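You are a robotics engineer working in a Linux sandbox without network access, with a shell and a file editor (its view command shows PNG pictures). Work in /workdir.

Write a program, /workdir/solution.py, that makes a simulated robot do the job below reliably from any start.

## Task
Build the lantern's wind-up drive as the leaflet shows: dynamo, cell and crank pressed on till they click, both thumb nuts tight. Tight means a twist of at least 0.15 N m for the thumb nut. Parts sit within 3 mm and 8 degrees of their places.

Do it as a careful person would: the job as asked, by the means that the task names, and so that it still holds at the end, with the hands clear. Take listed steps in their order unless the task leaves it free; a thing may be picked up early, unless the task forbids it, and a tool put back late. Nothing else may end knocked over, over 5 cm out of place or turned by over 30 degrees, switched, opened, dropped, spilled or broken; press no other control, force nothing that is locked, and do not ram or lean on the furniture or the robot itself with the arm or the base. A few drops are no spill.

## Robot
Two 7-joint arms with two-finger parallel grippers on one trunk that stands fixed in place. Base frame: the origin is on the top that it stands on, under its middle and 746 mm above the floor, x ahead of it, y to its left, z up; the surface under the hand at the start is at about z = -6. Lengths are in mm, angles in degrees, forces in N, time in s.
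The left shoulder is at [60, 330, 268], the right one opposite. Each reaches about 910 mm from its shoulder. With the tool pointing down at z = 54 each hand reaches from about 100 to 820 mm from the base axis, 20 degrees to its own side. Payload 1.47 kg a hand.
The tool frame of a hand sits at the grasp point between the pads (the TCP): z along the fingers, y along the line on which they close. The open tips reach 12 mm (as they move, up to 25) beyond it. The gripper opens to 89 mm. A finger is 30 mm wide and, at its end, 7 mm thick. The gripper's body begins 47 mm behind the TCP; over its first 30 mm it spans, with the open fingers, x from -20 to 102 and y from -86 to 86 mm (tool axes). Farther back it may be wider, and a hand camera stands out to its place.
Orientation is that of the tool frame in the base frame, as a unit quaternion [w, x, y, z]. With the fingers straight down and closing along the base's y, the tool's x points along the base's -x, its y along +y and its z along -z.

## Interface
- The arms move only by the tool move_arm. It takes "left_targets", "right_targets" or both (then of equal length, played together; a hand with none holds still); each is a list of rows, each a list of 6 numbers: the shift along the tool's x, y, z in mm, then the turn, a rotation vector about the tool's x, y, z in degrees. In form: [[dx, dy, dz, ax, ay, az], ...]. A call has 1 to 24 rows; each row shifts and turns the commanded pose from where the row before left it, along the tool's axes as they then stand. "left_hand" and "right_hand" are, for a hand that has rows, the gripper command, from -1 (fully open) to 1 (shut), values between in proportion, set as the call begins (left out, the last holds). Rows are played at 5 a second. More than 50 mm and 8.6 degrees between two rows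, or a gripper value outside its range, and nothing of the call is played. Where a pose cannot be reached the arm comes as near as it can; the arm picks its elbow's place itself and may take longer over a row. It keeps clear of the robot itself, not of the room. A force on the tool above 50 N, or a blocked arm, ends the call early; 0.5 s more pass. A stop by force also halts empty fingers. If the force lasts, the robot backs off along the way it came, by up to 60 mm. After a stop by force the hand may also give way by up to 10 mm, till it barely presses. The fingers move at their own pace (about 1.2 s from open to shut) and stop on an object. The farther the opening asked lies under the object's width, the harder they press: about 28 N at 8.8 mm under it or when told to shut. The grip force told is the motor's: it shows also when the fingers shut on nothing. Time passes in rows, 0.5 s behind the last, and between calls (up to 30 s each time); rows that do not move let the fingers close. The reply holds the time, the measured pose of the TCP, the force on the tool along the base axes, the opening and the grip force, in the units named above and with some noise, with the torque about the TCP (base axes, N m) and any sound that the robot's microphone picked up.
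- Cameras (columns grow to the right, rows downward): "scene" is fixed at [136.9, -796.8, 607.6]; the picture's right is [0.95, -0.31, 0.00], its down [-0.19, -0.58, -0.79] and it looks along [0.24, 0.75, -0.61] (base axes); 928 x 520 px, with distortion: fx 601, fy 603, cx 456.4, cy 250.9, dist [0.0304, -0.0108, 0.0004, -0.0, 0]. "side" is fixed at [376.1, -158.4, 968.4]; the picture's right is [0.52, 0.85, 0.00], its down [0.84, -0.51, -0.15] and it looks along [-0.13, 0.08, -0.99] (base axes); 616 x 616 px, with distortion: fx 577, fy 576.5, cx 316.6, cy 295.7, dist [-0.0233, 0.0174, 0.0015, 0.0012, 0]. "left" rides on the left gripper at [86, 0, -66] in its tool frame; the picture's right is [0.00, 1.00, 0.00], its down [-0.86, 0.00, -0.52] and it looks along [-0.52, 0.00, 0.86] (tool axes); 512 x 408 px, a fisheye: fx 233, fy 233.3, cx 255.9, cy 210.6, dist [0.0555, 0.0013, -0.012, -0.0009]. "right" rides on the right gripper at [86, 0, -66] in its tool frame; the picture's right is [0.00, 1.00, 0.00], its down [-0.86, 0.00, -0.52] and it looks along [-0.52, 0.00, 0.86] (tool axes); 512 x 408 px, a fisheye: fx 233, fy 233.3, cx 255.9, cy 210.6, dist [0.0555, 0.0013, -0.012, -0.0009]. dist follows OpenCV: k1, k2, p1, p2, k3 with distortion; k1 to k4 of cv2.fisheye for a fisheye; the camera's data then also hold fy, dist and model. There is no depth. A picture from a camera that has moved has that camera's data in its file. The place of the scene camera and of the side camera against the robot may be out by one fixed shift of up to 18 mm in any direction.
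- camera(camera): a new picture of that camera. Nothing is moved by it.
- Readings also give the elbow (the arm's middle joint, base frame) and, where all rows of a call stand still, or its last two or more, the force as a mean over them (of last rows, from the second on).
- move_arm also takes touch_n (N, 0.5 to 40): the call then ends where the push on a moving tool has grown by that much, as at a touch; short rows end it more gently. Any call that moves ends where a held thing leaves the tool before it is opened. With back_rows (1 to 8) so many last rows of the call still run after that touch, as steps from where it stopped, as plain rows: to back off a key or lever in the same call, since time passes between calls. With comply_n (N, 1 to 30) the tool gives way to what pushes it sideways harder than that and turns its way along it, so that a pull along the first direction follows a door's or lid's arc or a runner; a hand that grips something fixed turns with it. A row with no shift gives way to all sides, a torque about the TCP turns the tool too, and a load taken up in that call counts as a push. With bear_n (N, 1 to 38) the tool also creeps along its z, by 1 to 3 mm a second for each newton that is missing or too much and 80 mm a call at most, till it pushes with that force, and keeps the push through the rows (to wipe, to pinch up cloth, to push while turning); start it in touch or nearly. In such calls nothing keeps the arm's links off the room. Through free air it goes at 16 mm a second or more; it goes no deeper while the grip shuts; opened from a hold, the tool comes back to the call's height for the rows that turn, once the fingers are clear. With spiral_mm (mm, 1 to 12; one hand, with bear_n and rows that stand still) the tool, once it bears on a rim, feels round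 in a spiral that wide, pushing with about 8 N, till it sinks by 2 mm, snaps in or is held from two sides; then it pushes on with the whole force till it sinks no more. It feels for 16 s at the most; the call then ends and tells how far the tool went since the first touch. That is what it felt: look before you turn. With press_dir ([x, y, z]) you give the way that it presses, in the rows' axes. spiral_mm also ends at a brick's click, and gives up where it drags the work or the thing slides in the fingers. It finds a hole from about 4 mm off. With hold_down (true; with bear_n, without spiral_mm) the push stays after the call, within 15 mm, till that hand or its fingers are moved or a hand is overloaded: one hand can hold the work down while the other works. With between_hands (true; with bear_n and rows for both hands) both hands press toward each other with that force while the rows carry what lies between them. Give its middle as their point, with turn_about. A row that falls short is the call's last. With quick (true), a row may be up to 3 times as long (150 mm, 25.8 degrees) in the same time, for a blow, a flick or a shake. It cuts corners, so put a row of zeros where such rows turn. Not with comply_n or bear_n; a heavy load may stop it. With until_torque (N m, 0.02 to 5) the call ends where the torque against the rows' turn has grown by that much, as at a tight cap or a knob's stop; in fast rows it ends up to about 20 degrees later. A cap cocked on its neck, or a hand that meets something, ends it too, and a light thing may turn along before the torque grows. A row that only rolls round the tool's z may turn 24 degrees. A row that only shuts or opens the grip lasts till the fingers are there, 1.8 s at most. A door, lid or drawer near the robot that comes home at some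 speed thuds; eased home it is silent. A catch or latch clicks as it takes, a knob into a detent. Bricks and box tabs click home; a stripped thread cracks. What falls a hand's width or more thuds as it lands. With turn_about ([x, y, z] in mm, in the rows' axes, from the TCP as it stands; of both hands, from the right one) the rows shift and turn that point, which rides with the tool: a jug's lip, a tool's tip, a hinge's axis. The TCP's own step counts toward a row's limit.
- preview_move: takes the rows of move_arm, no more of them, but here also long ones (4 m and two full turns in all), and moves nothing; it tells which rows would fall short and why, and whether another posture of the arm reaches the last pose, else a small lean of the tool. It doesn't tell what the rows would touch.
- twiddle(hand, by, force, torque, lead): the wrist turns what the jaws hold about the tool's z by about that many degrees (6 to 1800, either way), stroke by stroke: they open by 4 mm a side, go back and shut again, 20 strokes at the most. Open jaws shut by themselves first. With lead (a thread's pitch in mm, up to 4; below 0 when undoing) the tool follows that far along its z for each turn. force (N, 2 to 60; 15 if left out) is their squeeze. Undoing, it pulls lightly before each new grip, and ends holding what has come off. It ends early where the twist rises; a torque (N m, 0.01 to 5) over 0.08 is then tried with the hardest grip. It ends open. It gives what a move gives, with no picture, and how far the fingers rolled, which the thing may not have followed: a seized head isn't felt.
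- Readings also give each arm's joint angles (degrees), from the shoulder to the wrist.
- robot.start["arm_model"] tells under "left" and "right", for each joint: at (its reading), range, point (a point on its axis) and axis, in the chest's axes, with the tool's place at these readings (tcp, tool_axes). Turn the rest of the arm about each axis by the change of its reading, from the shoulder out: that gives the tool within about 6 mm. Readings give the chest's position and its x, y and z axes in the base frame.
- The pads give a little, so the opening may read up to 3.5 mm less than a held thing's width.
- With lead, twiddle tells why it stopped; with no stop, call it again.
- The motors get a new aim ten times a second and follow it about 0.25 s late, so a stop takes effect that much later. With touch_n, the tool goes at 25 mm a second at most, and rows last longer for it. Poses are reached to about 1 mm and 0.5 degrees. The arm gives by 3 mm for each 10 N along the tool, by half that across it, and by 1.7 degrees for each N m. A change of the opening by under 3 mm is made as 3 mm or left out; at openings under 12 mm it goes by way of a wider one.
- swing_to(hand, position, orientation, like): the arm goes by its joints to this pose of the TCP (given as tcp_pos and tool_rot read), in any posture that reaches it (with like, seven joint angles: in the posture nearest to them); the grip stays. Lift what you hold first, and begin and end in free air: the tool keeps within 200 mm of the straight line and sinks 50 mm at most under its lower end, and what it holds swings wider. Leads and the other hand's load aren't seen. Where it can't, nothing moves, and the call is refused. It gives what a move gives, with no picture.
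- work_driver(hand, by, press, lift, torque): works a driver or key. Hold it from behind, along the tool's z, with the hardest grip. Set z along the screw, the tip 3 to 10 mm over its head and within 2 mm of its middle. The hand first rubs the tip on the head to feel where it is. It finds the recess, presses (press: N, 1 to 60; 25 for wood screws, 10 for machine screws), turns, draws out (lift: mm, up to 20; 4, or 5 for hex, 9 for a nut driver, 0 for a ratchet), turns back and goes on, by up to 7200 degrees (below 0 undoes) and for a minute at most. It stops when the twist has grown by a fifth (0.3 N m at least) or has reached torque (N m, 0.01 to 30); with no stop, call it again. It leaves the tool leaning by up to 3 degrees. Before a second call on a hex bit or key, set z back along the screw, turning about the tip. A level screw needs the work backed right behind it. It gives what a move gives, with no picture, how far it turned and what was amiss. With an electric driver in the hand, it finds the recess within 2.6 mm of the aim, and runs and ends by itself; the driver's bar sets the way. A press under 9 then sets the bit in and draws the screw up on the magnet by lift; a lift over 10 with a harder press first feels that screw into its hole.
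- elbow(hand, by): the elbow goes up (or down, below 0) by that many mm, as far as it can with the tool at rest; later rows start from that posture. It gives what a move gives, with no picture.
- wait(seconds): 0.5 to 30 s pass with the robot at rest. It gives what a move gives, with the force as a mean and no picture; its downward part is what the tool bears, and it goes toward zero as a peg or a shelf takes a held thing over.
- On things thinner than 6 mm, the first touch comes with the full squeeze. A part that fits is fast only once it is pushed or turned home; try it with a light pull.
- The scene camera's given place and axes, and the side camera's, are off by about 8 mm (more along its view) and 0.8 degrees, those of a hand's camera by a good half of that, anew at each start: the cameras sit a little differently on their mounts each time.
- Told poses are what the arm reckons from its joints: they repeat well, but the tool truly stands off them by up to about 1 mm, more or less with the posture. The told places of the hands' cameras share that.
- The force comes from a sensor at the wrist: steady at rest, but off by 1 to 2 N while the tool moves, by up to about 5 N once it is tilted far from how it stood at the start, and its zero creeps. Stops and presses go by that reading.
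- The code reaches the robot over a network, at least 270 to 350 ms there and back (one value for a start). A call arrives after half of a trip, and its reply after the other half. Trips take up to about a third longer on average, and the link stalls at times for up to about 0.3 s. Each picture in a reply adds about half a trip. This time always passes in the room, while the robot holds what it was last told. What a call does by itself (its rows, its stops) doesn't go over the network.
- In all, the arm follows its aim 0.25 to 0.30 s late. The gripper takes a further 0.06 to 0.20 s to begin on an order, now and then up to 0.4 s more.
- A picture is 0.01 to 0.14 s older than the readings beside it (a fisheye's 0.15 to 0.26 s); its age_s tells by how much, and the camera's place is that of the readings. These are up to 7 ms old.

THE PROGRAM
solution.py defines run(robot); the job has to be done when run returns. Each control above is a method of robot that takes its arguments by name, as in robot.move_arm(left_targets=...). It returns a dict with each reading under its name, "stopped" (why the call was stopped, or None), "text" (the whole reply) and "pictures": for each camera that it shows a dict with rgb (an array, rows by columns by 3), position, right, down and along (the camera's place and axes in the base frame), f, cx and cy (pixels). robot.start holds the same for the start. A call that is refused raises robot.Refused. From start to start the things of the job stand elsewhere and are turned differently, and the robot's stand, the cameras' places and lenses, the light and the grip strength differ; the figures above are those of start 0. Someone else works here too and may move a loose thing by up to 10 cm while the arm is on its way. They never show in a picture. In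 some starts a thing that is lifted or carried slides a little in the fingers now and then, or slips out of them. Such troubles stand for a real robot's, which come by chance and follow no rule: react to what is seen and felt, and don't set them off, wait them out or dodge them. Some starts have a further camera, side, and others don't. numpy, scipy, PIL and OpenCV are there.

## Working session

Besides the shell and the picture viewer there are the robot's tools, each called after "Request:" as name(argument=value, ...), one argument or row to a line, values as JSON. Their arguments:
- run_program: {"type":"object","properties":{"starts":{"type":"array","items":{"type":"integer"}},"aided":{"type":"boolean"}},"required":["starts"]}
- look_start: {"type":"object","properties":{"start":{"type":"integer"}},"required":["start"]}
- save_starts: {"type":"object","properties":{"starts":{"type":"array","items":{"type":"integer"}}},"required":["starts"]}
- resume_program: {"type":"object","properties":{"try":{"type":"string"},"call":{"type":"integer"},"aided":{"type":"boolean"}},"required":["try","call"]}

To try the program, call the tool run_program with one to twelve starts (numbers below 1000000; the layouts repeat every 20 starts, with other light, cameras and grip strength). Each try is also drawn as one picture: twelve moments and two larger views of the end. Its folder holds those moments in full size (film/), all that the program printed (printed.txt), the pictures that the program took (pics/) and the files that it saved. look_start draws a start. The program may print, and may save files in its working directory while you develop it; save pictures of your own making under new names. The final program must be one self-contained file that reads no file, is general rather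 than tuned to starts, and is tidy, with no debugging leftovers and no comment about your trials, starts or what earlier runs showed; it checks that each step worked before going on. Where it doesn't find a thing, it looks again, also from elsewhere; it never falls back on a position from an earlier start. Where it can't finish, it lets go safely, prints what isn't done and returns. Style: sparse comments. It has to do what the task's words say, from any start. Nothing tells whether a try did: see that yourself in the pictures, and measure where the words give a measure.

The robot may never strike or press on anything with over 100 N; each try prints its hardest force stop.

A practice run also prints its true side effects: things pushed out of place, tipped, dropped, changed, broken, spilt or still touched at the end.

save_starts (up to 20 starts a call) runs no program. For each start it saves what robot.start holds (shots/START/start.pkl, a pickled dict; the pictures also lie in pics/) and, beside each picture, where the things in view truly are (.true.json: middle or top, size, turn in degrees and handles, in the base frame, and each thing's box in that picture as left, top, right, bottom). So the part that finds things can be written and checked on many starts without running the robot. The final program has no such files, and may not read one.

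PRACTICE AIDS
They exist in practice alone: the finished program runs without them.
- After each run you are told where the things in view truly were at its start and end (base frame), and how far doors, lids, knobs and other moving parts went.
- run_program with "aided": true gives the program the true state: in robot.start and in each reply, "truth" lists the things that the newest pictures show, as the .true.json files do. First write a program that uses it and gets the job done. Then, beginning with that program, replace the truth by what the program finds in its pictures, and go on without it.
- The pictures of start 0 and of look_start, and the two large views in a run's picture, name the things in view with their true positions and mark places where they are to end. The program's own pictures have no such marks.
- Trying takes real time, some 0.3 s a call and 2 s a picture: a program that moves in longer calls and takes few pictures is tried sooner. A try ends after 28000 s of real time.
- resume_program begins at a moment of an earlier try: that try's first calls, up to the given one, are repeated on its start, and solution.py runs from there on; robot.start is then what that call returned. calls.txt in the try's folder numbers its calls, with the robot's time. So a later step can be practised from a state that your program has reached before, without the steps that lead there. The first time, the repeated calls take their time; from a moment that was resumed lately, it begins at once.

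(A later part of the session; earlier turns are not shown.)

```bash
cd /workdir && wc -l src/*.py && cat src/a_geom.py src/b_kit.py src/c_arm.py
```

```text
   234 src/a_geom.py
    88 src/b_kit.py
   192 src/c_arm.py
   246 src/d_plan.py
   240 src/e_see.py
   254 src/f_find.py
   294 src/g_scene.py
   196 src/h_grasp.py
   347 src/i_job.py
  2091 total
import contextlib
import functools
import itertools
import re

import cv2
import numpy as np
from scipy import ndimage
from scipy.optimize import linprog
from scipy.spatial import cKDTree
from scipy.spatial.transform import Rotation as Rot

X, Y, Z = np.eye(3)
HANDS = ("left", "right")


# ---------------------------------------------------------------- geometry

def unit(v):
    v = np.asarray(v, float)
    return v / (np.linalg.norm(v, axis=-1, keepdims=True) + 1e-12)


def norm(v):
    return np.linalg.norm(v, axis=-1)


def wrap(deg):
    return (deg + 180.0) % 360.0 - 180.0


def ramp(v, low, high):
    return np.clip((v - low) / (high - low), 0, 1)


def shift(*v):
    T = np.eye(4)
    T[:3, 3] = v[0] if len(v) == 1 else v
    return T


def spin(vec):
    T = np.eye(4)
    T[:3, :3] = cv2.Rodrigues(np.radians(np.asarray(vec, float)))[0]
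    return T


def turn(axis, deg):
    return spin(unit(axis) * deg)


def inv(T):
    out = np.eye(4)
    out[:3, :3] = T[:3, :3].T
    out[:3, 3] = -T[:3, 3] @ T[:3, :3]
    return out


def apply(T, P):
    return np.asarray(P, float) @ T[:3, :3].T + T[:3, 3]


def about(point, T):
    return shift(point) @ T @ shift(-np.asarray(point))


def placed(T, point):
    out = T.copy()
    out[:3, 3] = point
    return out


def rotvec(T):
    return Rot.from_matrix(T[:3, :3]).as_rotvec(degrees=True)


def heading(v):
    return float(np.degrees(np.arctan2(v[1], v[0])))


def angle(a, b):
    return float(np.degrees(np.arccos(np.clip(unit(a) @ unit(b), -1, 1))))


def align(a, b):
    axis = np.cross(a, b)
    if norm(axis) < 1e-9:
        axis = np.cross(a, [0.6, 0.8, 0.1])
    return turn(axis, angle(a, b))


def blend(A, B, s):
    return placed(A @ spin(s * rotvec(inv(A) @ B)), A[:3, 3] * (1 - s) + B[:3, 3] * s)


def directions(n):
    z, a = np.linspace(1, -1, n), np.arange(n) * np.pi * (3 - np.sqrt(5))
    return np.stack([np.sqrt(1 - z * z) * np.cos(a), np.sqrt(1 - z * z) * np.sin(a), z], 1)


class Shape:
    """Upright cylinders (x, y, r, z0, z1), boxes (x0, x1, y0, y1, z0, z1) and drawn circles (x, y, r, z)."""

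    def __init__(self, cyls=(), boxes=(), circles=()):
        self.cyls = np.array(cyls, float).reshape(-1, 5)
        self.boxes = np.array([np.ravel(box) for box in boxes], float).reshape(-1, 3, 2)
        self.circles = np.array(circles, float).reshape(-1, 4)

    def plus(self, other, x, y, z):
        return Shape([*self.cyls, *other.cyls + [x, y, 0, z, z]], [*self.boxes, *other.boxes + [[x], [y], [z]]],
                     [*self.circles, *other.circles + [x, y, 0, z]])

    def distances(self, P):
        out = []
        P = P[..., None, :]
        if len(self.cyls):
            x, y, r, z0, z1 = self.cyls.T
            a = np.hypot(P[..., 0] - x, P[..., 1] - y) - r
            b = np.maximum(z0 - P[..., 2], P[..., 2] - z1)
            out.append(np.hypot(np.maximum(a, 0), np.maximum(b, 0)) + np.minimum(np.maximum(a, b), 0))
        if len(self.boxes):
            d = np.maximum(self.boxes[:, :, 0] - P, P - self.boxes[:, :, 1])
            out.append(norm(np.maximum(d, 0)) + np.minimum(d.max(-1), 0))
        return np.concatenate(out, -1)

    def distance(self, P):
        return self.distances(P).min(-1)

    def hits(self, eye, rays, grow=0.0):
        """Ray parameter of the first hit; inf for a miss."""
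        d = np.where(np.abs(rays) < 1e-9, 1e-9, rays)[:, None, :]
        near, far = [], []
        if len(self.cyls):
            x, y, r, z0, z1 = self.cyls.T
            ox, oy = eye[0] - x, eye[1] - y
            a = d[..., 0] ** 2 + d[..., 1] ** 2
            b = d[..., 0] * ox + d[..., 1] * oy
            disc = b * b - a * (ox * ox + oy * oy - (r + grow) ** 2)
            root = np.sqrt(np.maximum(disc, 0))
            t0, t1 = (z0 - grow - eye[2]) / d[..., 2], (z1 + grow - eye[2]) / d[..., 2]
            near.append(np.maximum((-b - root) / a, np.minimum(t0, t1)))
            far.append(np.where(disc > 0, np.minimum((root - b) / a, np.maximum(t0, t1)), -1))
        if len(self.boxes):
            t0, t1 = (self.boxes[:, :, 0] - grow - eye) / d, (self.boxes[:, :, 1] + grow - eye) / d
            near.append(np.minimum(t0, t1).max(-1))
            far.append(np.maximum(t0, t1).min(-1))
        near, far = np.hstack(near), np.hstack(far)
        return np.where((far > near) & (far > 0), near, np.inf).min(1)

    def edges(self, eye, step):
        """Points and tangents of the edges and outlines seen from eye."""
        pts, tan = [], []

        def line(a, b):
            n = max(2, int(norm(b - a) / step))
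            pts.append(a + (b - a) * ((np.arange(n) + 0.5) / n)[:, None])
            tan.append(np.tile(unit(b - a), (n, 1)))

        rims = [(x, y, r, z) for x, y, r, z0, z1 in self.cyls for z in (z0, z1)]
        for x, y, r, z in rims + list(self.circles):
            a = np.linspace(0, 2 * np.pi, max(10, int(2 * np.pi * r / step)), endpoint=False)
            pts.append(np.stack([x + r * np.cos(a), y + r * np.sin(a), z + 0 * a], 1))
            tan.append(np.stack([-np.sin(a), np.cos(a), 0 * a], 1))
        for x, y, r, z0, z1 in self.cyls:
            far = np.hypot(eye[0] - x, eye[1] - y)
            for side in (-1, 1) if far > 1.5 * r else ():
                a = np.arctan2(eye[1] - y, eye[0] - x) + side * np.arccos(r / far)
                foot = np.array([x + r * np.cos(a), y + r * np.sin(a), z0])
                line(foot, foot + Z * (z1 - z0))
        for box in self.boxes:
            corners = np.array(list(itertools.product(*box)))
            for i, bit in itertools.product(range(8), (1, 2, 4)):
                if not i & bit:
                    line(corners[i], corners[i | bit])
        pts, tan = np.vstack(pts), np.vstack(tan)
        seen = self.hits(eye, pts - eye, -0.05) > 1
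        return pts[seen], tan[seen]

    def surface(self, step):
        def span(a, b):
            return np.linspace(a, b, max(2, int(np.ceil((b - a) / step)) + 1))

        def ring(r):
            a = np.linspace(0, 2 * np.pi, max(10, int(2 * np.pi * r / step)) if r else 1, endpoint=False)
            return np.stack([r * np.cos(a), r * np.sin(a), 0 * a], 1)

        pts = []
        for x, y, r, z0, z1 in self.cyls:
            pts += [ring(r) + [x, y, z] for z in span(z0, z1)]
            pts += [ring(inner) + [x, y, z] for inner in span(0, r)[:-1] for z in (z0, z1)]
        for box, axis, side in itertools.product(self.boxes, range(3), (0, 1)):
            grid = [box[i, side:side + 1] if i == axis else span(*box[i]) for i in range(3)]
            pts.append(np.stack(np.meshgrid(*grid), -1).reshape(-1, 3))
        pts = np.vstack(pts)
        return pts[self.distance(pts) > -0.1]


# ---------------------------------------------------------------- pictures

def sample(img, uv):
    flat = np.ascontiguousarray(uv, np.float32).reshape(-1, 2)
    rows = np.pad(flat, ((0, -len(flat) % 256 + 256), (0, 0))).reshape(-1, 256, 2)
    out = cv2.remap(img, rows, None, cv2.INTER_LINEAR)
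    return out.reshape((-1,) + img.shape[2:])[:len(flat)].reshape(uv.shape[:-1] + img.shape[2:])


class Lens:
    def __init__(self, pic):
        self.f = np.array([pic["f"], pic["fy"]])
        self.c = np.array([pic["cx"], pic["cy"]])
        self.k = np.array(pic["dist"])
        self.size = pic["rgb"].shape[:2]

    def bend(self, t):
        t2, k = t * t, self.k
        return 1 + t2 * (k[0] + t2 * (k[1] + t2 * (k[2] + t2 * k[3])))

    def project(self, P):
        r = np.hypot(P[..., 0], P[..., 1]) + 1e-9
        t = np.minimum(np.arctan2(r, P[..., 2]), 1.5)
        return P[..., :2] * (t * self.bend(t) / r)[..., None] * self.f + self.c

    def rays(self, uv):
        xy = (np.asarray(uv, float) - self.c) / self.f
        t = r = np.clip(norm(xy), 1e-9, 1.4)
        for _ in range(6):
            t = r / self.bend(t)
        return np.concatenate([unit(xy) * np.sin(t)[..., None], np.cos(t)[..., None]], -1)


def told_pose(pic):
    T = shift(pic["position"])
    T[:3, :3] = Rot.from_matrix(np.stack([pic["right"], pic["down"], pic["along"]], 1)).as_matrix()
    return T


# ---------------------------------------------------------------- the kit
# Frame axes: x along the gear train towards the crank, y towards the leaflet, z up from the board.

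FLOOR, POST_TOP, STUD_TOP, POST_X = 6.0, 61.5, 76.0, 90.0
BOSSES = ((-22.5, 29.0), (10.0, 39.0), (42.5, 49.0))
FRAME = Shape(
    [(s * POST_X, 0, 8, FLOOR, POST_TOP) for s in (-1, 1)]
    + [(s * POST_X, 0, 3, POST_TOP, STUD_TOP) for s in (-1, 1)]
    + [(x, 0, 5.6, FLOOR, top) for x, top in BOSSES]
    + [(-55, 0, 17.2, FLOOR, 12), (-60, -34, 12, FLOOR, 16)],
    [(-106, 106, -50, 50, 0, FLOOR), (-106, 106, -50, -48, 0, 8.5), (-106, 106, 48, 50, 0, 8.5)],
    [(x, 0, 3.2, top) for x, top in BOSSES] + [(-55, 0, 14.8, 12), (-60, -34, 9.6, 16)])
FRAME_BASE, FRAME_LABEL = Shape(boxes=FRAME.boxes), Shape(boxes=[(8, 82, -42, -30, 0, 13)])
BUSHES = [(x, -140.0) for x in (-125, -170, -215)]
HOLDERS = Shape([(x, y, 10, 0, 20) for x, y in BUSHES], [(x - 4, x + 4, -165, -115, 0, 12) for x in (-45, 95)],
                [(x, y, 4, 20) for x, y in BUSHES])
GROUND = Shape(boxes=[(-260, 260, -200, 330, -200, 0), (-3000, 3000, -3000, 3000, -600, -9), *HOLDERS.boxes])
LEAFLET = Shape(boxes=[(-212, 212, 0, 8, 0, 303)])
LEAFLET_PLACE = shift(0, 132, 0) @ turn(X, -28)


class Kind:
    """A sort of part. The hold is its width, the height of the finger tips on it, and that of a slanted grip."""

    def __init__(self, name, shape, paints, hold, rough=0.0):
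        self.name, self.shape, self.paints, self.rough = name, shape, paints, rough
        self.width, self.tips, self.waist = hold
        self.colour = max(paints, key=lambda paint: paint != "steel")
        self.points = shape.surface(3.0)
        self.height = self.points[:, 2].max()
        self.crown = self.points[norm(self.points[:, :2]) < 4, 2].max()
        self.middle = np.round(self.points.min(0) + self.points.max(0)) / 2
        self.radius = norm(self.points - self.middle).max()
        self.round = not len(shape.boxes)
        self.area = np.mean([len(P) * area for P, _, area in map(self.faces, 400 * directions(12))])
        self.attitudes = [align(Z, way) for way in directions(140)] if self.round else [
            turn(Z, yaw) @ turn(Y, pitch) @ turn(X, roll)
            for yaw, pitch, roll in itertools.product(range(0, 360, 18), (-16, 0, 16), range(0, 360, 30))]

    def faces(self, eye):
        """Evenly spaced points as seen from eye, the piece each lies on, and the area each stands for."""
        steps = np.linspace(-self.radius, self.radius, 17)
        grid = np.stack(np.meshgrid(steps, steps, [0.0]), -1).reshape(-1, 3)
        rays = apply(align(Z, self.middle - eye), grid) + self.middle - eye
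        far = self.shape.hits(eye, rays)
        P = eye + rays[np.isfinite(far)] * far[np.isfinite(far), None]
        return P, self.shape.distances(P).argmin(1), (steps[1] - steps[0]) ** 2


WHEEL = (0, 0, 25, 0, 8)
GEAR = Shape([WHEEL, (0, 0, 7.6, 8, 19)], circles=[(0, 0, 3, 0), (0, 0, 3, 19)])
YELLOW = Kind("yellow gear", GEAR, ("yellow",) * 2, (49, 1.8, 4), 0.9)
BLUE = Kind("blue gear", GEAR, ("blue",) * 2, (49, 1.8, 4), 0.9)
WHITE = Kind("white gear", Shape([WHEEL, (0, 0, 5.5, 8, 30), (0, 0, 4, 30, 38)]), ("white",) * 3, (49, 1.8, 4), 0.9)
DYNAMO = Kind("dynamo", Shape([(0, 0, 13.8, 0, 20), (0, 0, 8, 23.5, 32)]), ("steel", "brass"), (28, 11, 16))
CELL = Kind("cell", Shape([(0, 0, 9, 0, 33.6), (0, 0, 7, 33.6, 34)]), ("green", "steel"), (18, 21, 26))
NUT = Kind("thumb nut", Shape([(0, 0, 12, 0, 10.6)], circles=[(0, 0, 3.3, 0), (0, 0, 3.3, 10.6)]), ("brass",),
           (23.5, 2.5, 8))
CRANK = Kind("crank", Shape([(0, 0, 10, 0, 15.5), (36, 0, 7, 6, 27.5)], [(8, 39.5, -6, 6, 0, 6)], [(0, 0, 4, 0)]),
             ("black",) * 3, (20, 3, 13))
AXLE = Kind("axle", Shape([(0, 0, 3, 0, 65.6)]), ("steel",), (6, 46, 48))
PLATE_HOLES = ((-POST_X, 3.5), (BOSSES[0][0], 3.5), (BOSSES[1][0], 3.5), (BOSSES[2][0], 6.5), (POST_X, 3.5))
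PLATE = Kind("top plate", Shape(boxes=[(-102.3, 102.3, -15, 15, 0, 5)],
                                circles=[(x, 0, r, z) for x, r in PLATE_HOLES for z in (0, 5)]), ("steel",), (30, -1, 2.5))
COVERED_FRAME = FRAME.plus(PLATE.shape, 0, 0, POST_TOP)
STOCK = [(AXLE, (x, y, 0)) for x, y in BUSHES] + [(PLATE, (25, -140, 12))]
STOCKED_HOLDERS = functools.reduce(lambda whole, item: whole.plus(item[0].shape, *item[1]), STOCK, HOLDERS)


class Seat:
    """Where a part belongs on the frame, and the height at which it starts to slide on."""

    def __init__(self, kind, place, entry, clicks=False):
        self.kind, self.pose, self.depth, self.clicks = kind, shift(*place), entry - place[2], clicks


AXLE_TOP, SHAFT_TOP, PLATE_TOP = FLOOR + 66, BOSSES[2][1] + 38, POST_TOP + 5
SEATS = [
    Seat(DYNAMO, (-55, 0, FLOOR), 12, clicks=True),
    Seat(CELL, (-60, -34, FLOOR), 16, clicks=True),
    *(Seat(AXLE, (x, 0, FLOOR), top) for x, top in BOSSES),
    *(Seat(kind, (x, 0, top), AXLE_TOP) for kind, (x, top) in zip((YELLOW, BLUE, WHITE), BOSSES)),
    Seat(PLATE, (0, 0, POST_TOP), STUD_TOP),
    *(Seat(NUT, (x, 0, PLATE_TOP), STUD_TOP) for x in (-POST_X, POST_X)),
    Seat(CRANK, (BOSSES[2][0], 0, SHAFT_TOP - 6), SHAFT_TOP, clicks=True),
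]


# ---------------------------------------------------------------- arms

DOWN = turn(Y, 180)
FULL_OPEN = 88.8
STILL = [0.0] * 6
WRIST = (0, 0, -247)


class Trouble(Exception):
    weight = 1


class NoWay(Trouble):
    """A move was found impossible before it began."""


class Unseen(Trouble):
    """A thing does not show clearly where it should be."""


class Lost(Unseen):
    """A part does not show anywhere."""
    weight = 3


def tip_reach(opening):
    """How far the finger tips stand beyond the TCP."""
    return np.sqrt(55.0 ** 2 - (opening / 2 - 9) ** 2) - 29.9


class Chain:
    def __init__(self, model, chest):
        self.at = np.array(model["at"])
        self.low, self.high = np.array(model["range"]).T
        self.points = apply(chest, model["point"])
        self.axes = unit(model["axis"]) @ chest[:3, :3].T
        tool = shift(model["tcp"])
        tool[:3, :3] = Rot.from_matrix(np.transpose(model["tool_axes"])).as_matrix()
        self.tool = chest @ tool

    def forward(self, q):
        turns = Rot.from_rotvec(self.axes * np.radians(q - self.at)[:, None]).as_matrix()
        T, points, axes = np.eye(4), np.zeros((7, 3)), np.zeros((7, 3))
        for i in range(7):
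            points[i], axes[i] = T[:3, :3] @ self.points[i] + T[:3, 3], T[:3, :3] @ self.axes[i]
            T[:3, :3] = T[:3, :3] @ turns[i]
            T[:3, 3] = points[i] - T[:3, :3] @ self.points[i]
        return T @ self.tool, points, axes

    def solve(self, T, seed):
        """Joint angles for T that keep the seed's upper-arm roll, or None."""
        q = np.array(seed, float)
        for _ in range(25):
            now, points, axes = self.forward(q)
            err = np.r_[(T[:3, 3] - now[:3, 3]) / 300, np.radians(rotvec(T @ inv(now)))]
            if np.abs(err).max() < 2e-4:
                return q
            J = np.hstack([np.cross(axes, now[:3, 3] - points) / 300, axes]).T
            J[:, 2] = 0
            dq = np.degrees(J.T @ np.linalg.solve(J @ J.T + 1e-3 * np.eye(6), err))
            q += dq * min(1, 35 / np.abs(dq[:6]).max())
        return None

    def margin(self, q):
        return np.minimum(q - self.low, self.high - q)

    def posture(self, T):
        """Joint angles for T with the elbow up, or None."""
        way = heading(apply(T, WRIST) - self.points[0]) * np.sign(self.axes[0, 2])
        q = np.array([way, 0, 0, 125, 0, 60, 0], float)
        q[6] = heading((inv(self.forward(q)[0]) @ T)[:3, 0]) * np.sign(self.axes[6] @ self.tool[:3, 2])
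        q = self.solve(T, q)
        return None if q is None else np.where([1, 0, 0, 0, 1, 0, 1], wrap(q), q)


def thinned(start, poses, mm, degrees):
    """Leave out the poses that lie on the way between two near ones."""
    kept = [start]
    for T, after in zip(poses, poses[1:]):
        a, b = inv(kept[-1]) @ T, inv(kept[-1]) @ after
        detour = norm(a[:3, 3]) + norm(b[:3, 3] - a[:3, 3]) - norm(b[:3, 3])
        if detour > mm / 60 or norm(b[:3, 3]) > mm or norm(rotvec(b)) > degrees:
            kept.append(T)
    return kept[1:] + poses[-1:]


def rows_between(A, B, step):
    way, twist = B[:3, 3] - A[:3, 3], rotvec(inv(A) @ B)
    n = int(np.ceil(max(norm(way) / step, norm(twist) / 8) - 1e-4))
    return [np.r_[way @ (A @ spin(twist * i / n))[:3, :3], twist] / n for i in range(n)]


class Arm:
    def __init__(self, robot, name, readings, sounds):
        self.robot, self.name, self.readings, self.sounds = robot, name, readings, sounds
        chest = shift(readings["chest position"])
        chest[:3, :3] = np.transpose(readings["chest axes"])
        self.chain = Chain(readings["arm_model"][name], chest)
        self.shoulder = self.chain.points[0]
        self.aim = self.pose
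        self.load = None

    def read(self, key):
        return np.array(self.readings[f"{self.name}_{key}"], float)

    @property
    def pose(self):
        T = shift(self.read("tcp_pos"))
        T[:3, :3] = Rot.from_quat(np.roll(self.read("tool_rot"), -1)).as_matrix()
        return T

    @property
    def joints(self):
        """The elbow-up posture for the present pose; the arm may hold its elbow a little aside from that."""
        told, q = self.read("joint angles"), self.chain.posture(self.pose)
        return told if q is None else np.r_[q[:6], told[6] + wrap(q[6] - told[6])]

    @property
    def opening(self):
        return float(self.read("opening"))

    def call(self, control, **args):
        try:
            reply = getattr(self.robot, control)(**args)
        except self.robot.Refused as why:
            raise Trouble(f"{control} was refused: {why}")
        self.readings.update(reply)
        for line in re.findall("^heard:(.*)", reply["text"], re.M):
            self.sounds += re.findall("[a-z]+", line)
        if self.load and self.opening < 0.6 * self.load.width:
            raise Trouble(f"the {self.load.thing.kind.name} slipped out")
        return reply

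    def play(self, rows, opening=None, control="move_arm", **options):
        options[self.name + "_targets"] = [[float(v) for v in row] for row in rows]
        if opening is not None:
            options[self.name + "_hand"] = float(np.clip(1 - 2 * opening / FULL_OPEN, -1, 1))
        return self.call(control, **options)

    def grip(self, opening):
        self.play([STILL], opening)

    def rest(self):
        self.call("wait", seconds=0.5)

    def raise_elbow(self):
        if self.read("elbow")[2] < self.chain.forward(self.joints)[1][3, 2] - 30:
            self.call("elbow", hand=self.name, by=200)

    def is_at(self, T, mm=3.0):
        return norm(self.pose[:3, 3] - T[:3, 3]) < mm and norm(rotvec(inv(self.pose) @ T)) < 2

    def can_follow(self, poses):
        poses = [self.aim] + thinned(self.aim, poses, 90, 25)
        steps = [inv(A) @ B for A, B in zip(poses, poses[1:25])]
        return "short" not in self.play([np.r_[T[:3, 3], rotvec(T)] for T in steps], control="preview_move")["text"]

    def follow(self, poses, step=35.0, **options):
        """Play rows through the poses. Returns why it stopped, or None."""
        poses, stopped = [self.aim] + thinned(self.aim, poses, step, 8), None
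        rows = [row for A, B in zip(poses, poses[1:]) for row in rows_between(A, B, step)]
        for batch in np.array_split(rows, -(-len(rows) // 24)) if rows else ():
            stopped = self.play(batch, **options)["stopped"]
            if stopped or "out of reach" in self.readings["text"]:
                break
        self.aim = poses[-1].copy() if self.is_at(poses[-1], 2.0) and not stopped else self.pose
        return stopped

    def reach(self, poses):
        stopped = self.follow(poses)
        if not stopped and not self.is_at(poses[-1], 2.0) and self.is_at(poses[-1], 15.0):
            stopped = self.follow(poses[-1:])
        if stopped or not self.is_at(poses[-1]):
            raise Trouble(stopped or f"the {self.name} arm fell short")

    def steer(self, T, step=5.0, **options):
        """Go by the measured pose, which takes up what the joints lag."""
        self.aim = self.pose
        return self.follow([T], step, **options)

    def rise(self, mm, step=12.0, **options):
        return self.follow([shift(0, 0, mm) @ self.aim], step, **options)

    def push(self, force):
        """Bear straight down for a moment, then ease off; returns the force that was felt."""
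        self.play([STILL] * 6, bear_n=force, press_dir=(-self.pose[2, :3]).tolist())
        self.aim, felt = self.pose, self.read("ft_force")
        self.rise(0.4 * max(felt[2], 0))
        self.aim = self.pose
        return felt
```

```bash
cd /workdir && cat src/d_plan.py src/e_see.py
```

```text
# ---------------------------------------------------------------- free ways

CAMERA_AT = np.array([86.0, 0.0, -66.0])
TOOL_Z_IN_CAMERA = np.array([0.0, -0.52, 0.86])
HEADROOM = 42.0


def finger_boxes(opening):
    half, tip, boxes = opening / 2, tip_reach(opening), []
    for x, y0, y1, z0, z1 in ((15, 0, 7, -40, 0), (10, 0, 11, -40, -14), (15, 0, 22, -55, -32), (15, 0, 47, -95, -46)):
        boxes += [(-x, x, half + y0, half + y1, tip + z0, tip + z1), (-x, x, -half - y1, -half - y0, tip + z0, tip + z1)]
    return boxes


@functools.lru_cache(maxsize=None)
def hand_shape(*openings):
    body = [(-28, 31, -54, 54, -85, -44), (-38, 38, -54, 54, -150, -85), (-54, -30, -18, 18, -150, -77),
            (66, 106, -20, 20, -95, -47), (20, 80, -10, 10, -150, -70)]
    shape = Shape([(0, 0, 40, -190, -125), (0, 0, 52, -290, -170)], body + sum(map(finger_boxes, openings), []))
    shape.corners = shape.surface(45.0)
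    return shape


def arm_balls(chain, q):
    """The column, the shoulder, the links and the wrist as spheres (x, y, z, r)."""
    T, at, _ = chain.forward(q)
    runs = ((at[0] * [1, 1, 0], at[0] * [1, 1, 0.45], 3, 66), (at[0] * [1, 1, 0.75], at[0], 2, 84),
            (at[0], at[3], 5, 62), (at[3], at[4], 6, 52), (at[4], apply(T, WRIST), 2, 50))
    return T, np.vstack([np.c_[np.linspace(a, b, n), np.full(n, r)] for a, b, n, r in runs])


MAST = np.array([(0, 0, z, r) for z, r in ((10, 56), (45, 56), (75, 50))] + [(-30, 0, z, 35) for z in range(120, 700, 50)])
OTHER_ARM_BERTH = np.outer([0, 0, 5, 25, 42], [0, 0, 0, 1])


def ball_gap(a, b):
    return (norm(a[:, None, :3] - b[None, :, :3]) - a[:, None, 3] - b[None, :, 3]).min()


class Space:
    """What a hand has to keep clear of."""

    def __init__(self, board, frame, points):
        self.board, self.points = board, points
        self.ground = (GROUND, inv(board)), (FRAME_BASE, inv(frame))
        self.to_leaflet = inv(board @ LEAFLET_PLACE)

    def tree(self):
        return cKDTree(self.points)

    def height(self, P):
        return np.min([shape.distance(apply(T, P)) for shape, T in self.ground], 0)

    def falls(self, P):
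        """How far each point is straight above the ground."""
        sky = P.mean(0) + 1e4 * Z
        return 1e4 * (np.min([shape.hits(apply(to, sky), (P - sky) @ to[:3, :3].T) for shape, to in self.ground], 0) - 1)

    def settled(self, kind, T):
        """The pose in which a part comes to rest when it is lowered onto the ground."""
        P, centre = apply(T, kind.points), apply(T, kind.middle)
        levers = np.c_[np.ones(len(P)), np.radians(np.cross(P - centre, Z)[:, :2])]
        lift, *tilt = linprog([1, 0, 0], -levers, self.falls(P), bounds=[(None, None), (-20, 20), (-20, 20)]).x
        return shift(0, 0, lift) @ about(centre, spin([*tilt, 0])) @ T

    def room(self, P, most):
        """Distance from the ground, or from a thing that is nearer than most."""
        return np.minimum(self.height(P), self.tree.query(P, distance_upper_bound=most)[0])

    def leaflet_gap(self, P):
        P = apply(self.to_leaflet, P)
        P[..., 1] = np.minimum(P[..., 1], 0)
        return LEAFLET.distance(P) - 4 - 12 * ramp(P[..., 2], 40, 300)

    def gap(self, shape, outline, T):
        """Least distance of a shape from the things, and from the ground."""
        P = apply(inv(T), self.points)
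        P = P[((P > outline.min(0) - 20) & (P < outline.max(0) + 20)).all(1)]
        outline = apply(T, outline)
        things = shape.distance(P).min() if len(P) else 20.0
        return min(things, 20.0, self.leaflet_gap(outline).min()), self.height(outline).min()

    def hand_gap(self, T, *openings):
        shape = hand_shape(*(int(round(w)) for w in openings))
        return self.gap(shape, shape.corners, T)


class Mover:
    def __init__(self, robot):
        readings = dict(robot.start)
        self.robot, self.sounds = robot, []
        self.arms = {name: Arm(robot, name, readings, self.sounds) for name in HANDS}

    def other(self, arm):
        return self.arms[HANDS[arm.name == "left"]]

    def body_gap(self, arm, q, space):
        T, balls = arm_balls(arm.chain, q)
        corners = apply(T, hand_shape(60).corners)
        hand = np.c_[corners, np.zeros(len(corners))]
        moving = np.vstack([hand, balls[-5:]])
        fixed = np.vstack([balls[:5], balls[:5] * [1, -1, 1, 1] + OTHER_ARM_BERTH, MAST])
        links = balls[7:]
        room = np.minimum(space.leaflet_gap(links[:, :3]), space.height(links[:, :3]) - 30) - links[:, 3] - 15
        return min(ball_gap(moving, fixed), ball_gap(hand, balls[5:13]), room.min())

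    def strain(self, arm, q, space):
        """How awkward a posture is; inf if it cannot be had."""
        margin = arm.chain.margin(q)
        gap = self.body_gap(arm, q, space) if margin.min() > 2 and q[5] > 5 else -1
        if gap < 0:
            return np.inf
        tight = np.maximum(1 - margin / [15, 15, 15, 10, 10, 15, 25], 0) ** 2
        straight = max(1 - q[5] / 25, 0) + max(1 - (q[3] - 25) / 25, 0)
        return 3 * tight.sum() + 4 * max(1 - gap / 35, 0) ** 2 + 3 * straight + abs(q[4]) / 150

    def posture(self, arm, poses, space):
        """The joints at the first pose, and the worst strain on the way through the others: (strain, joints)."""
        first = arm.chain.posture(poses[0]) if norm(apply(poses[0], WRIST) - arm.shoulder) < 725 else None
        q, worst = first, 0.0
        for T in poses:
            q = None if q is None else arm.chain.solve(T, q)
            worst = np.inf if q is None else max(worst, self.strain(arm, q, space))
            if np.isinf(worst):
                return worst, None
        return worst, first

    def path_gaps(self, arm, T, space):
        """Least distance of the hand and its load from the things, and from the ground."""
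        gaps = space.hand_gap(T, arm.opening)
        if arm.load:
            kind = arm.load.thing.kind
            gaps = np.minimum(gaps, space.gap(kind.shape, kind.points, T @ arm.load.held))
        return np.array(gaps)

    def perches(self, arm, T, q, space):
        """Clear places straight above T: (height, pose, joints)."""
        found = []
        for up in range(0, 280, 20):
            above = shift(0, 0, up) @ T
            q, (things, ground) = arm.chain.solve(above, q), self.path_gaps(arm, above, space)
            if q is None or found and (things < 1 or self.body_gap(arm, q, space) < -15):
                break
            if things > 9 and ground > HEADROOM:
                found.append((up, above, q))
        return found

    def crossing(self, arm, qa, qb, space):
        """Tool poses between two postures, or None if the way is not free."""
        poses = []
        for q in np.linspace(qa, qb, int(np.abs((qb - qa) / [2, 2, 2, 2, 4, 4, 6]).max()) + 2)[1:]:
            poses.append(arm.chain.forward(q)[0])
            if self.body_gap(arm, q, space) < -15 or (self.path_gaps(arm, poses[-1], space) < [9, HEADROOM - 4]).any():
                return None
        return poses

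    def routes(self, arm, goal, q, space):
        """Tool poses up, across and down to the goal: the lowest ways first, then ways by a drawn-in posture."""
        starts, ends = self.perches(arm, arm.pose, arm.joints, space), self.perches(arm, goal, q, space)
        pairs = sorted(itertools.product(starts, ends), key=lambda p: p[0][0] + p[1][0] + 0.3 * abs(p[0][1] - p[1][1])[2, 3])
        found = [-np.inf]
        for (a, A, qa), (b, _, qb) in pairs:
            across = a + b > found[-1] + 60 and len(found) < 3 and self.crossing(arm, qa, qb, space)
            if across:
                found.append(a + b)
                yield [A, *across, goal]
        middle = (arm.joints + q) / 2
        for roll, swing, (back, fold) in itertools.product((middle[6], q[6], arm.joints[6]), (np.clip(middle[0], -50, 50), 0),
                                                           ((-25, 145), (-45, 160))):
            hub = np.array([swing, back, 0, fold, 0, 180 - back - fold, roll])
            there, onward = (next(([T, *way] for _, T, joints in perches[::2]
                                   if (way := self.crossing(arm, joints, hub, space))), None) for perches in (starts, ends))
            if there and onward:
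                yield [*there, *onward[-2::-1], goal]

    def travel(self, arm, goal, space, q=None, then=()):
        """Go to the goal if the robot agrees that it, and the poses to follow, can be reached."""
        q = self.posture(arm, [goal], space)[1] if q is None else q
        if not arm.load:
            arm.raise_elbow()
        for poses in itertools.islice(self.routes(arm, goal, q, space), 3) if q is not None else ():
            if arm.can_follow(poses + [*then, shift(0, 0, 30) @ goal]):
                return arm.reach(poses)
        raise NoWay(f"no free way for the {arm.name} arm")

    def park(self, arm, space):
        side = np.sign(arm.shoulder[1])
        if side * arm.pose[1, 3] < 540 or arm.pose[2, 3] < 250:
            self.travel(arm, shift(290, side * 560, 270) @ turn(Z, side * 135) @ DOWN, space)

    def go(self, arm, goal, space, q=None, then=()):
        self.park(self.other(arm), space)
        self.travel(arm, goal, space, q, then)

    def back_off(self, arm, space):
        """Lift the hand into free air, round whatever part of the robot is over it."""
        arm.aim = arm.pose
        lift = shift(0, 0, max(space.board[2, 3] + 190 - arm.aim[2, 3], 0))
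        for far, way in [(0, 0), *itertools.product((25, 60, 120), (0, 45, -45, 90, -90, 180))]:
            aside = shift(far * (turn(Z, way)[:3, 0] + 0.2 * Z)) @ arm.aim
            if (not far or self.path_gaps(arm, aside, space).min() > 3) and arm.can_follow([aside, lift @ aside]):
                arm.follow([aside, lift @ aside], 12.0)
                break
        arm.raise_elbow()

    def view_poses(self, arm, point, size, seen, solids, wanted):
        """Upright tool poses whose camera sees the point, the most telling first."""
        tilt, way, far, yaw = np.array(list(itertools.product(
            np.radians([12, 28, 42]), np.radians(np.arange(0, 360, 30)), (135, 175, 240), np.arange(0, 360, 30)))).T
        far = far * max(size / 40, 1)
        back = np.stack([np.sin(tilt) * np.cos(way), np.sin(tilt) * np.sin(way), np.cos(tilt)], 1)
        yaw = yaw + heading(-arm.pose[:3, 0])
        ahead = np.stack([np.cos(np.radians(yaw)), np.sin(np.radians(yaw)), 0 * yaw], 1)
        tcp = point + back * far[:, None] + ahead * CAMERA_AT[0] + Z * CAMERA_AT[2]
        half = np.degrees(size / far)
        pitch = np.degrees(np.arctan2(-(back * ahead).sum(1), back[:, 2]))
        aside = np.degrees(np.arcsin(np.abs(np.cross(back, ahead)[:, 2])))
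        top = np.where(aside + half < arm.opening / 5, 60, 40)
        cost = far / 60 + aside / 40 + norm(tcp - arm.pose[:3, 3]) / 400 + np.abs(wrap(yaw - yaw[0])) / 150
        cost += 3 * np.maximum(1 - (norm(tcp[:, :2] - arm.shoulder[:2]) - 200) / 60, 0)
        cost += 100 * ((pitch + half > top) | (pitch - half < -14 + aside ** 2 / 120))
        cost += np.abs(tilt - 0.5) * 2 if size < 60 else 4 * tilt
        for eye in seen:
            cost += 4 * np.maximum(1 - np.degrees(np.arccos(np.minimum(back @ unit(eye - point), 1))) / 45, 0)
        if wanted is not None:
            cost += 6 * (0.7 - back @ wanted)
        for shape, T in solids:
            cost += 5 * (np.abs(shape.hits(apply(inv(T), point), back @ T[:3, :3], 3.0) - 130) < 125)
        return [(cost[i], shift(tcp[i]) @ turn(Z, yaw[i]) @ DOWN) for i in np.argsort(cost)[:600] if cost[i] < 50]

    def go_see(self, arm, point, size, space, seen=(), solids=(), wanted=None):
        found, roll = [], arm.joints[6]
        for cost, T in self.view_poses(arm, point, size, seen, solids, wanted):
            if len(found) > 7 and cost > min(f[0] for f in found):
                break
            if (self.path_gaps(arm, T, space) > [14, HEADROOM - 4]).all():
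                strain, q = self.posture(arm, [T], space)
                if q is not None:
                    found.append((cost + strain + abs(q[6] - roll) / 200, T, q))
        for _, T, q in sorted(found, key=lambda f: f[0])[:8]:
            with contextlib.suppress(NoWay):
                return self.go(arm, T, space, q)
        raise NoWay(f"the {arm.name} camera cannot get there")


# ---------------------------------------------------------------- seeing

def edge_maps(img, slack, rough=0.0):
    """How near each pixel lies to a clear edge, for eight directions of the edge's normal."""
    uv = np.stack(np.meshgrid(np.arange(img.shape[1]), np.arange(img.shape[0])), -1).astype(np.float32)
    img = cv2.GaussianBlur(img, (0, 0), 0.6 + rough)
    dx, dy = (cv2.Sobel(img, -1, *d) / 8 * (1 + rough / 2) for d in ((1, 0), (0, 1)))
    ways = [np.array([np.cos(a), np.sin(a)], np.float32) for a in np.arange(8) * np.pi / 8]
    slopes, maps = [norm(dx * a + dy * b) for a, b in ways], []
    for k, (way, slope) in enumerate(zip(ways, slopes)):
        faint = 1.5 + 0.025 * img.mean(-1) + 1.5 * slopes[k - 4]
        crest = np.maximum(slope - 0.5 * np.maximum(*(sample(slope, uv + s * (3 + rough) * way) for s in (-1, 1))), 0)
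        crest *= (slope >= sample(slope, uv + way)) & (slope >= sample(slope, uv - way))
        clear = crest ** 2 / (crest ** 2 + faint ** 2)
        wide = [cv2.warpAffine(clear, np.c_[np.eye(2), np.round(s * slack * way)], clear.shape[::-1]) * np.exp(-s * s)
                for s in np.linspace(-1.5, 1.5, 2 * int(1.5 * slack) + 3)]
        maps.append(cv2.GaussianBlur(np.max(wide, 0), (0, 0), 0.7))
    return maps


def edge_layers(normals):
    return np.round(np.arctan2(normals[..., 1], normals[..., 0]) * 8 / np.pi).astype(int) % 8


class Camera:
    """A hand camera: its lens, how it truly sits on its mount, and the board's colour as it sees it."""

    def __init__(self, pic):
        self.lens, self.fix = Lens(pic), np.eye(4)
        self.board_tint = np.array([-0.05, -0.05])


class View:
    def __init__(self, pic, camera, tool, opening):
        self.camera, self.lens, self.told, self.tool = camera, camera.lens, told_pose(pic), tool
        self.img = cv2.GaussianBlur(pic["rgb"].astype(np.float32), (0, 0), 0.6)
        self.solids = [(seen_hand(round(opening)), tool)]

    @property
    def pose(self):
        return self.told @ self.camera.fix

    @property
    def eye(self):
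        return self.pose[:3, 3]

    def project(self, P):
        return self.lens.project(apply(inv(self.pose), P))

    def scale(self, point):
        return self.lens.f[0] / norm(point - self.eye)

    def sees(self, P, solids=(), margin=1.0):
        uv, eye = self.project(P), self.eye
        size = np.array(self.lens.size[::-1])
        ok = (np.abs(uv - size / 2) < size / 2 - 5).all(-1) & (norm(uv - self.lens.c) < 0.48 * size[0])
        for shape, T in self.solids + list(solids):
            ok[ok] = shape.hits(apply(inv(T), eye), (P[ok] - eye) @ T[:3, :3], margin) > 1
        return ok

    def outline(self, shape, T, step, solids=()):
        """Visible edge points of a shape, with their pixels and normals."""
        P, along = shape.edges(apply(inv(T), self.eye), step)
        ok = self.sees(apply(T, P), solids)
        P, along = P[ok], along[ok]
        uv = self.project(apply(T, P))
        return P, uv, unit(self.project(apply(T, P + 0.1 * along)) - uv)[:, ::-1] * [1, -1]

    def snap(self, uv, normals, reach, rough=0.0):
        """Offset along each normal to the likeliest edge within reach, and how clear that edge is."""
        pad = np.ceil(reach + 1.5 + 2 * rough)
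        s = np.arange(-pad, pad + 0.1, 0.5)
        line = uv[:, None] + s[:, None] * normals[:, None]
        side = normals[:, None, ::-1] * [1, -1]
        taps = [sample(self.img, line + k * side) for k in np.linspace(-1, 1, 5) * (1 + 1.3 * rough)]
        profile, sideways = np.mean(taps, 0), (taps[-1] - taps[0]) / (2 + 2.6 * rough)
        if rough:
            profile = ndimage.gaussian_filter1d(profile, 2 * rough, axis=1)
        slope, s = norm(profile[:, 2:] - profile[:, :-2]) * (1 + rough / 2), s[2:-2]
        a, b, c = slope[:, :-2], slope[:, 1:-1], slope[:, 2:]
        faint = 2.0 + 0.03 * profile[:, 2:-2].mean(-1) + 1.5 * norm(sideways[:, 2:-2])
        clear = b * b / (b * b + faint * faint) * ((b >= a) & (b > c) & (np.abs(s) <= reach + 0.25))
        pick = np.arange(len(uv)), (clear * np.exp(-(s / reach) ** 2)).argmax(1)
        return s[pick[1]] + 0.25 * (a - c)[pick] / np.minimum((a - 2 * b + c)[pick], -1e-3), clear[pick]

    def colours(self, uv):
        """Red/green and blue/green log ratios against the board's, and brightness."""
        rgb = sample(self.img, uv) + 2
        tint = np.log(rgb[..., ::2] / rgb[..., 1:2]) - self.camera.board_tint
        return tint[..., 0], tint[..., 1], rgb.mean(-1)

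    def ambient(self):
        return cv2.medianBlur(self.img.mean(-1).astype(np.uint8), 151).astype(np.float32) + 1

    def edges(self):
        return np.pad(edge_maps(self.img, 1.6), ((0, 0), (1, 1), (1, 1)))

    def on_edge(self, uv, normals):
        u, v = np.moveaxis(np.clip(np.round(uv).astype(int), -1, self.lens.size[::-1]) + 1, -1, 0)
        return self.edges[edge_layers(normals), v, u]

    def votes(self, shape, T, poses, solids=()):
        """For each pose near T, how many of the shape's edge points then lie on edges."""
        P, _, normals = self.outline(shape, T, 1.5, solids)
        some = slice(None, None, len(P) // 250 + 1)
        uv = self.project(P[some] @ poses[:, :3, :3].transpose(0, 2, 1) + poses[:, None, :3, 3])
        return self.on_edge(uv, normals[some]).sum(1)

    def paint(self, name, uv):
        """How much each pixel looks like the paint, from -1 to 1."""
        red, blue, light = self.colours(uv)
        shade = light / (sample(self.ambient, uv) + 1)
        gold = ramp(-blue, 0.18, 0.3) * ramp(red, 0, 0.08) * ramp(red, 0.5, 0.4)
        green = ramp(-red, 0.05, 0.16) * ramp(-blue, 0.02, 0.1)
        grey = ramp(red, 0.015, 0.04) * ramp(red, 0.14, 0.09) * ramp(blue, -0.08, -0.03) * ramp(blue, 0.12, 0.08)
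        return 2 * {
            "yellow": np.maximum(gold, 0.5 * ramp(light, 215, 235)),
            "brass": np.maximum(gold, 0.5 * ramp(light, 215, 235)),
            "green": green,
            "blue": ramp(blue - red, 0.07, 0.17) * ramp(blue, 0.03, 0.1),
            "white": grey * ramp(shade, 0.4, 1.0),
            "black": (0.35 + 0.65 * grey) * ramp(shade, 0.95, 0.6) * (1 - gold),
            "steel": (0.5 + 0.15 * grey) * (1 - np.maximum(gold, green)),
        }[name] - 1


@functools.lru_cache(maxsize=None)
def seen_hand(opening):
    return Shape(boxes=[(-24, 33, -56, 56, -90, -44)] + finger_boxes(opening))


def fit_edges(views, shape, poses, spread, reaches, solids=(), rough=0.0, step=1.5):
    """Find the small vector x, about `spread` in size, for which the shape at poses(x) lies on the views' edges."""
    x, prior = np.zeros(len(spread)), np.diag(1 / np.square(spread))
    to_camera = [inv(view.pose) for view in views]
    for reach in reaches:
        found, weights = [], []
        for view, T in zip(views, poses(x)):
            P, uv, normals = view.outline(shape, T, step, solids)
            offset, clear = view.snap(uv, normals, reach, rough * view.scale(T[:3, 3]))
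            found.append((P, uv + np.clip(offset, -reach, reach)[:, None] * normals, normals))
            weights.append(clear)

        def misses(x):
            return np.concatenate([((view.lens.project(apply(C @ T, P)) - uv) * normals).sum(1)
                                   for view, C, T, (P, uv, normals) in zip(views, to_camera, poses(x), found)])

        miss, dx = misses(x), 0 * x
        J = np.stack([(misses(x + 0.01 * e) - miss) / 0.01 for e in np.eye(len(x))], 1)
        for soft in (0.8, 0.5, 0.35, 0.3, 0.3):
            JW = J.T * np.concatenate(weights) / (1 + ((miss + J @ dx) / (soft * reach)) ** 2) ** 1.5
            dx = -np.linalg.solve(JW @ J + prior * reach, JW @ miss + prior @ x * reach)
        x = x + dx
    return x


def edge_score(view, shape, T, solids=(), rough=0.0):
    """How many edge points show in the view, and their share that lies on an edge."""
    _, uv, normals = view.outline(shape, T, 1.5, solids)
    scale = view.scale(T[:3, 3])
    offset, clear = view.snap(uv, normals, 2.0 + rough, rough * scale)
    return len(uv), (clear * np.exp(-(offset / (0.5 + scale * (0.4 + 0.4 * rough))) ** 2)).sum() / max(len(uv), 1)


def slid(T, x):
    return shift(x[0], x[1], x[2]) @ T @ turn(Z, x[3])


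def mean_score(views, shape, T, solids=(), rough=0.0):
    counts, scores = np.transpose([edge_score(view, shape, T, solids, rough) for view in views])
    return counts @ scores / max(counts.sum(), 1)


def likely_slides(views, shape, T, solids, reach, step=1.25, yaws=(0,), count=3):
    """The best few distinct poses of the shape slid and turned on its level."""
    axis = np.arange(-reach, reach + 0.1, step)
    moves = np.array(list(itertools.product(yaws, axis, axis)))
    poses = np.repeat([about(T[:3, 3], turn(Z, yaw)) @ T for yaw in yaws], len(axis) ** 2, 0)
    poses[:, :2, 3] += moves[:, 1:]
    votes = sum(view.votes(shape, T, poses, solids) for view in views)
    for _ in range(count):
        best = votes.argmax()
        votes[norm(moves - moves[best]) < 2 * step] = 0
        yield poses[best]


def find_level(views, shape, T, solids=(), riders=(), reach=10.0, yaw=5.0):
    """Follow a shape that may have slid a little, with the riders (in its axes) on it: (score, pose)."""
    def hiding(pose):
        return [*solids, *((rider, pose @ place) for rider, place in riders)]

    fits = []
    for guess in (T, *likely_slides(views, shape, T, hiding(T), reach, reach / 8, np.linspace(-yaw, yaw, 15))):
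        pose = slid(guess, fit_edges(views, shape, lambda x: [slid(guess, x)] * len(views), [5, 5, 0.01, 3],
                                     (4, 2.5, 1.5, 1.5), hiding(guess), step=2.0))
        fits.append((mean_score(views, shape, pose, hiding(pose)), pose))
    return max(fits, key=lambda fit: fit[0] - 0.018 * min(norm(fit[1][:3, 3] - T[:3, 3]), 5) / len(views))


def spot_frame(view):
    """Rough poses of what looks like the frame's red base."""
    cell = 3.0
    xs, ys = np.arange(100, 700, cell), np.arange(-500, 500, cell)
    P = np.stack(np.meshgrid(xs, ys, [8.0]), -1).reshape(-1, 3)
    red, blue, _ = view.colours(view.project(P))
    mask = ((red > 0.5) & (blue > -0.45 * red) & view.sees(P)).reshape(len(ys), len(xs)).astype(np.uint8)
    for bridge in (3, 25):
        whole = cv2.morphologyEx(mask, cv2.MORPH_CLOSE, np.ones((bridge, bridge)))
        whole = cv2.morphologyEx(whole, cv2.MORPH_OPEN, np.ones((13, 13)))
        for contour in cv2.findContours(whole, cv2.RETR_EXTERNAL, cv2.CHAIN_APPROX_SIMPLE)[0]:
            (i, j), (a, b), yaw = cv2.minAreaRect(contour)
            if 185 < max(a, b) * cell < 240 and 85 < min(a, b) * cell < 120 and cv2.contourArea(contour) > 0.7 * a * b:
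                yield shift(xs[0] + i * cell, ys[0] + j * cell, 2) @ turn(Z, (yaw + 90 * (b > a)) % 180 - 180)


def calibrate(views, frame):
    """Settle the mount of the views' camera and the frame's pose together."""
    camera = views[0].camera

    def mount(x):
        return shift(x[4:7]) @ spin(x[7:10])

    def poses(x):
        return [view.pose @ inv(view.pose @ mount(x)) @ slid(frame, x) for view in views]

    for reaches in ((16, 14, 12, 10, 8, 8, 6, 6, 4, 4), (3, 2, 2, 1.5, 1.5)):
        x = fit_edges(views, FRAME, poses, [10, 10, 10, 3] + [5] * 3 + [0.5] * 3, reaches, step=3.0)
        camera.fix, frame = camera.fix @ mount(x), slid(frame, x)
    return frame


def balance(view, frame):
    """Take the camera's colour cast from the board round the frame."""
    P = apply(frame, list(itertools.product(range(-240, 241, 10), range(-110, 111, 10), [0])))
    red, blue, _ = view.colours(view.project(P[view.sees(P, [(FRAME, frame)])]))
    view.camera.board_tint = view.camera.board_tint + [np.median(red), np.median(blue)]
```

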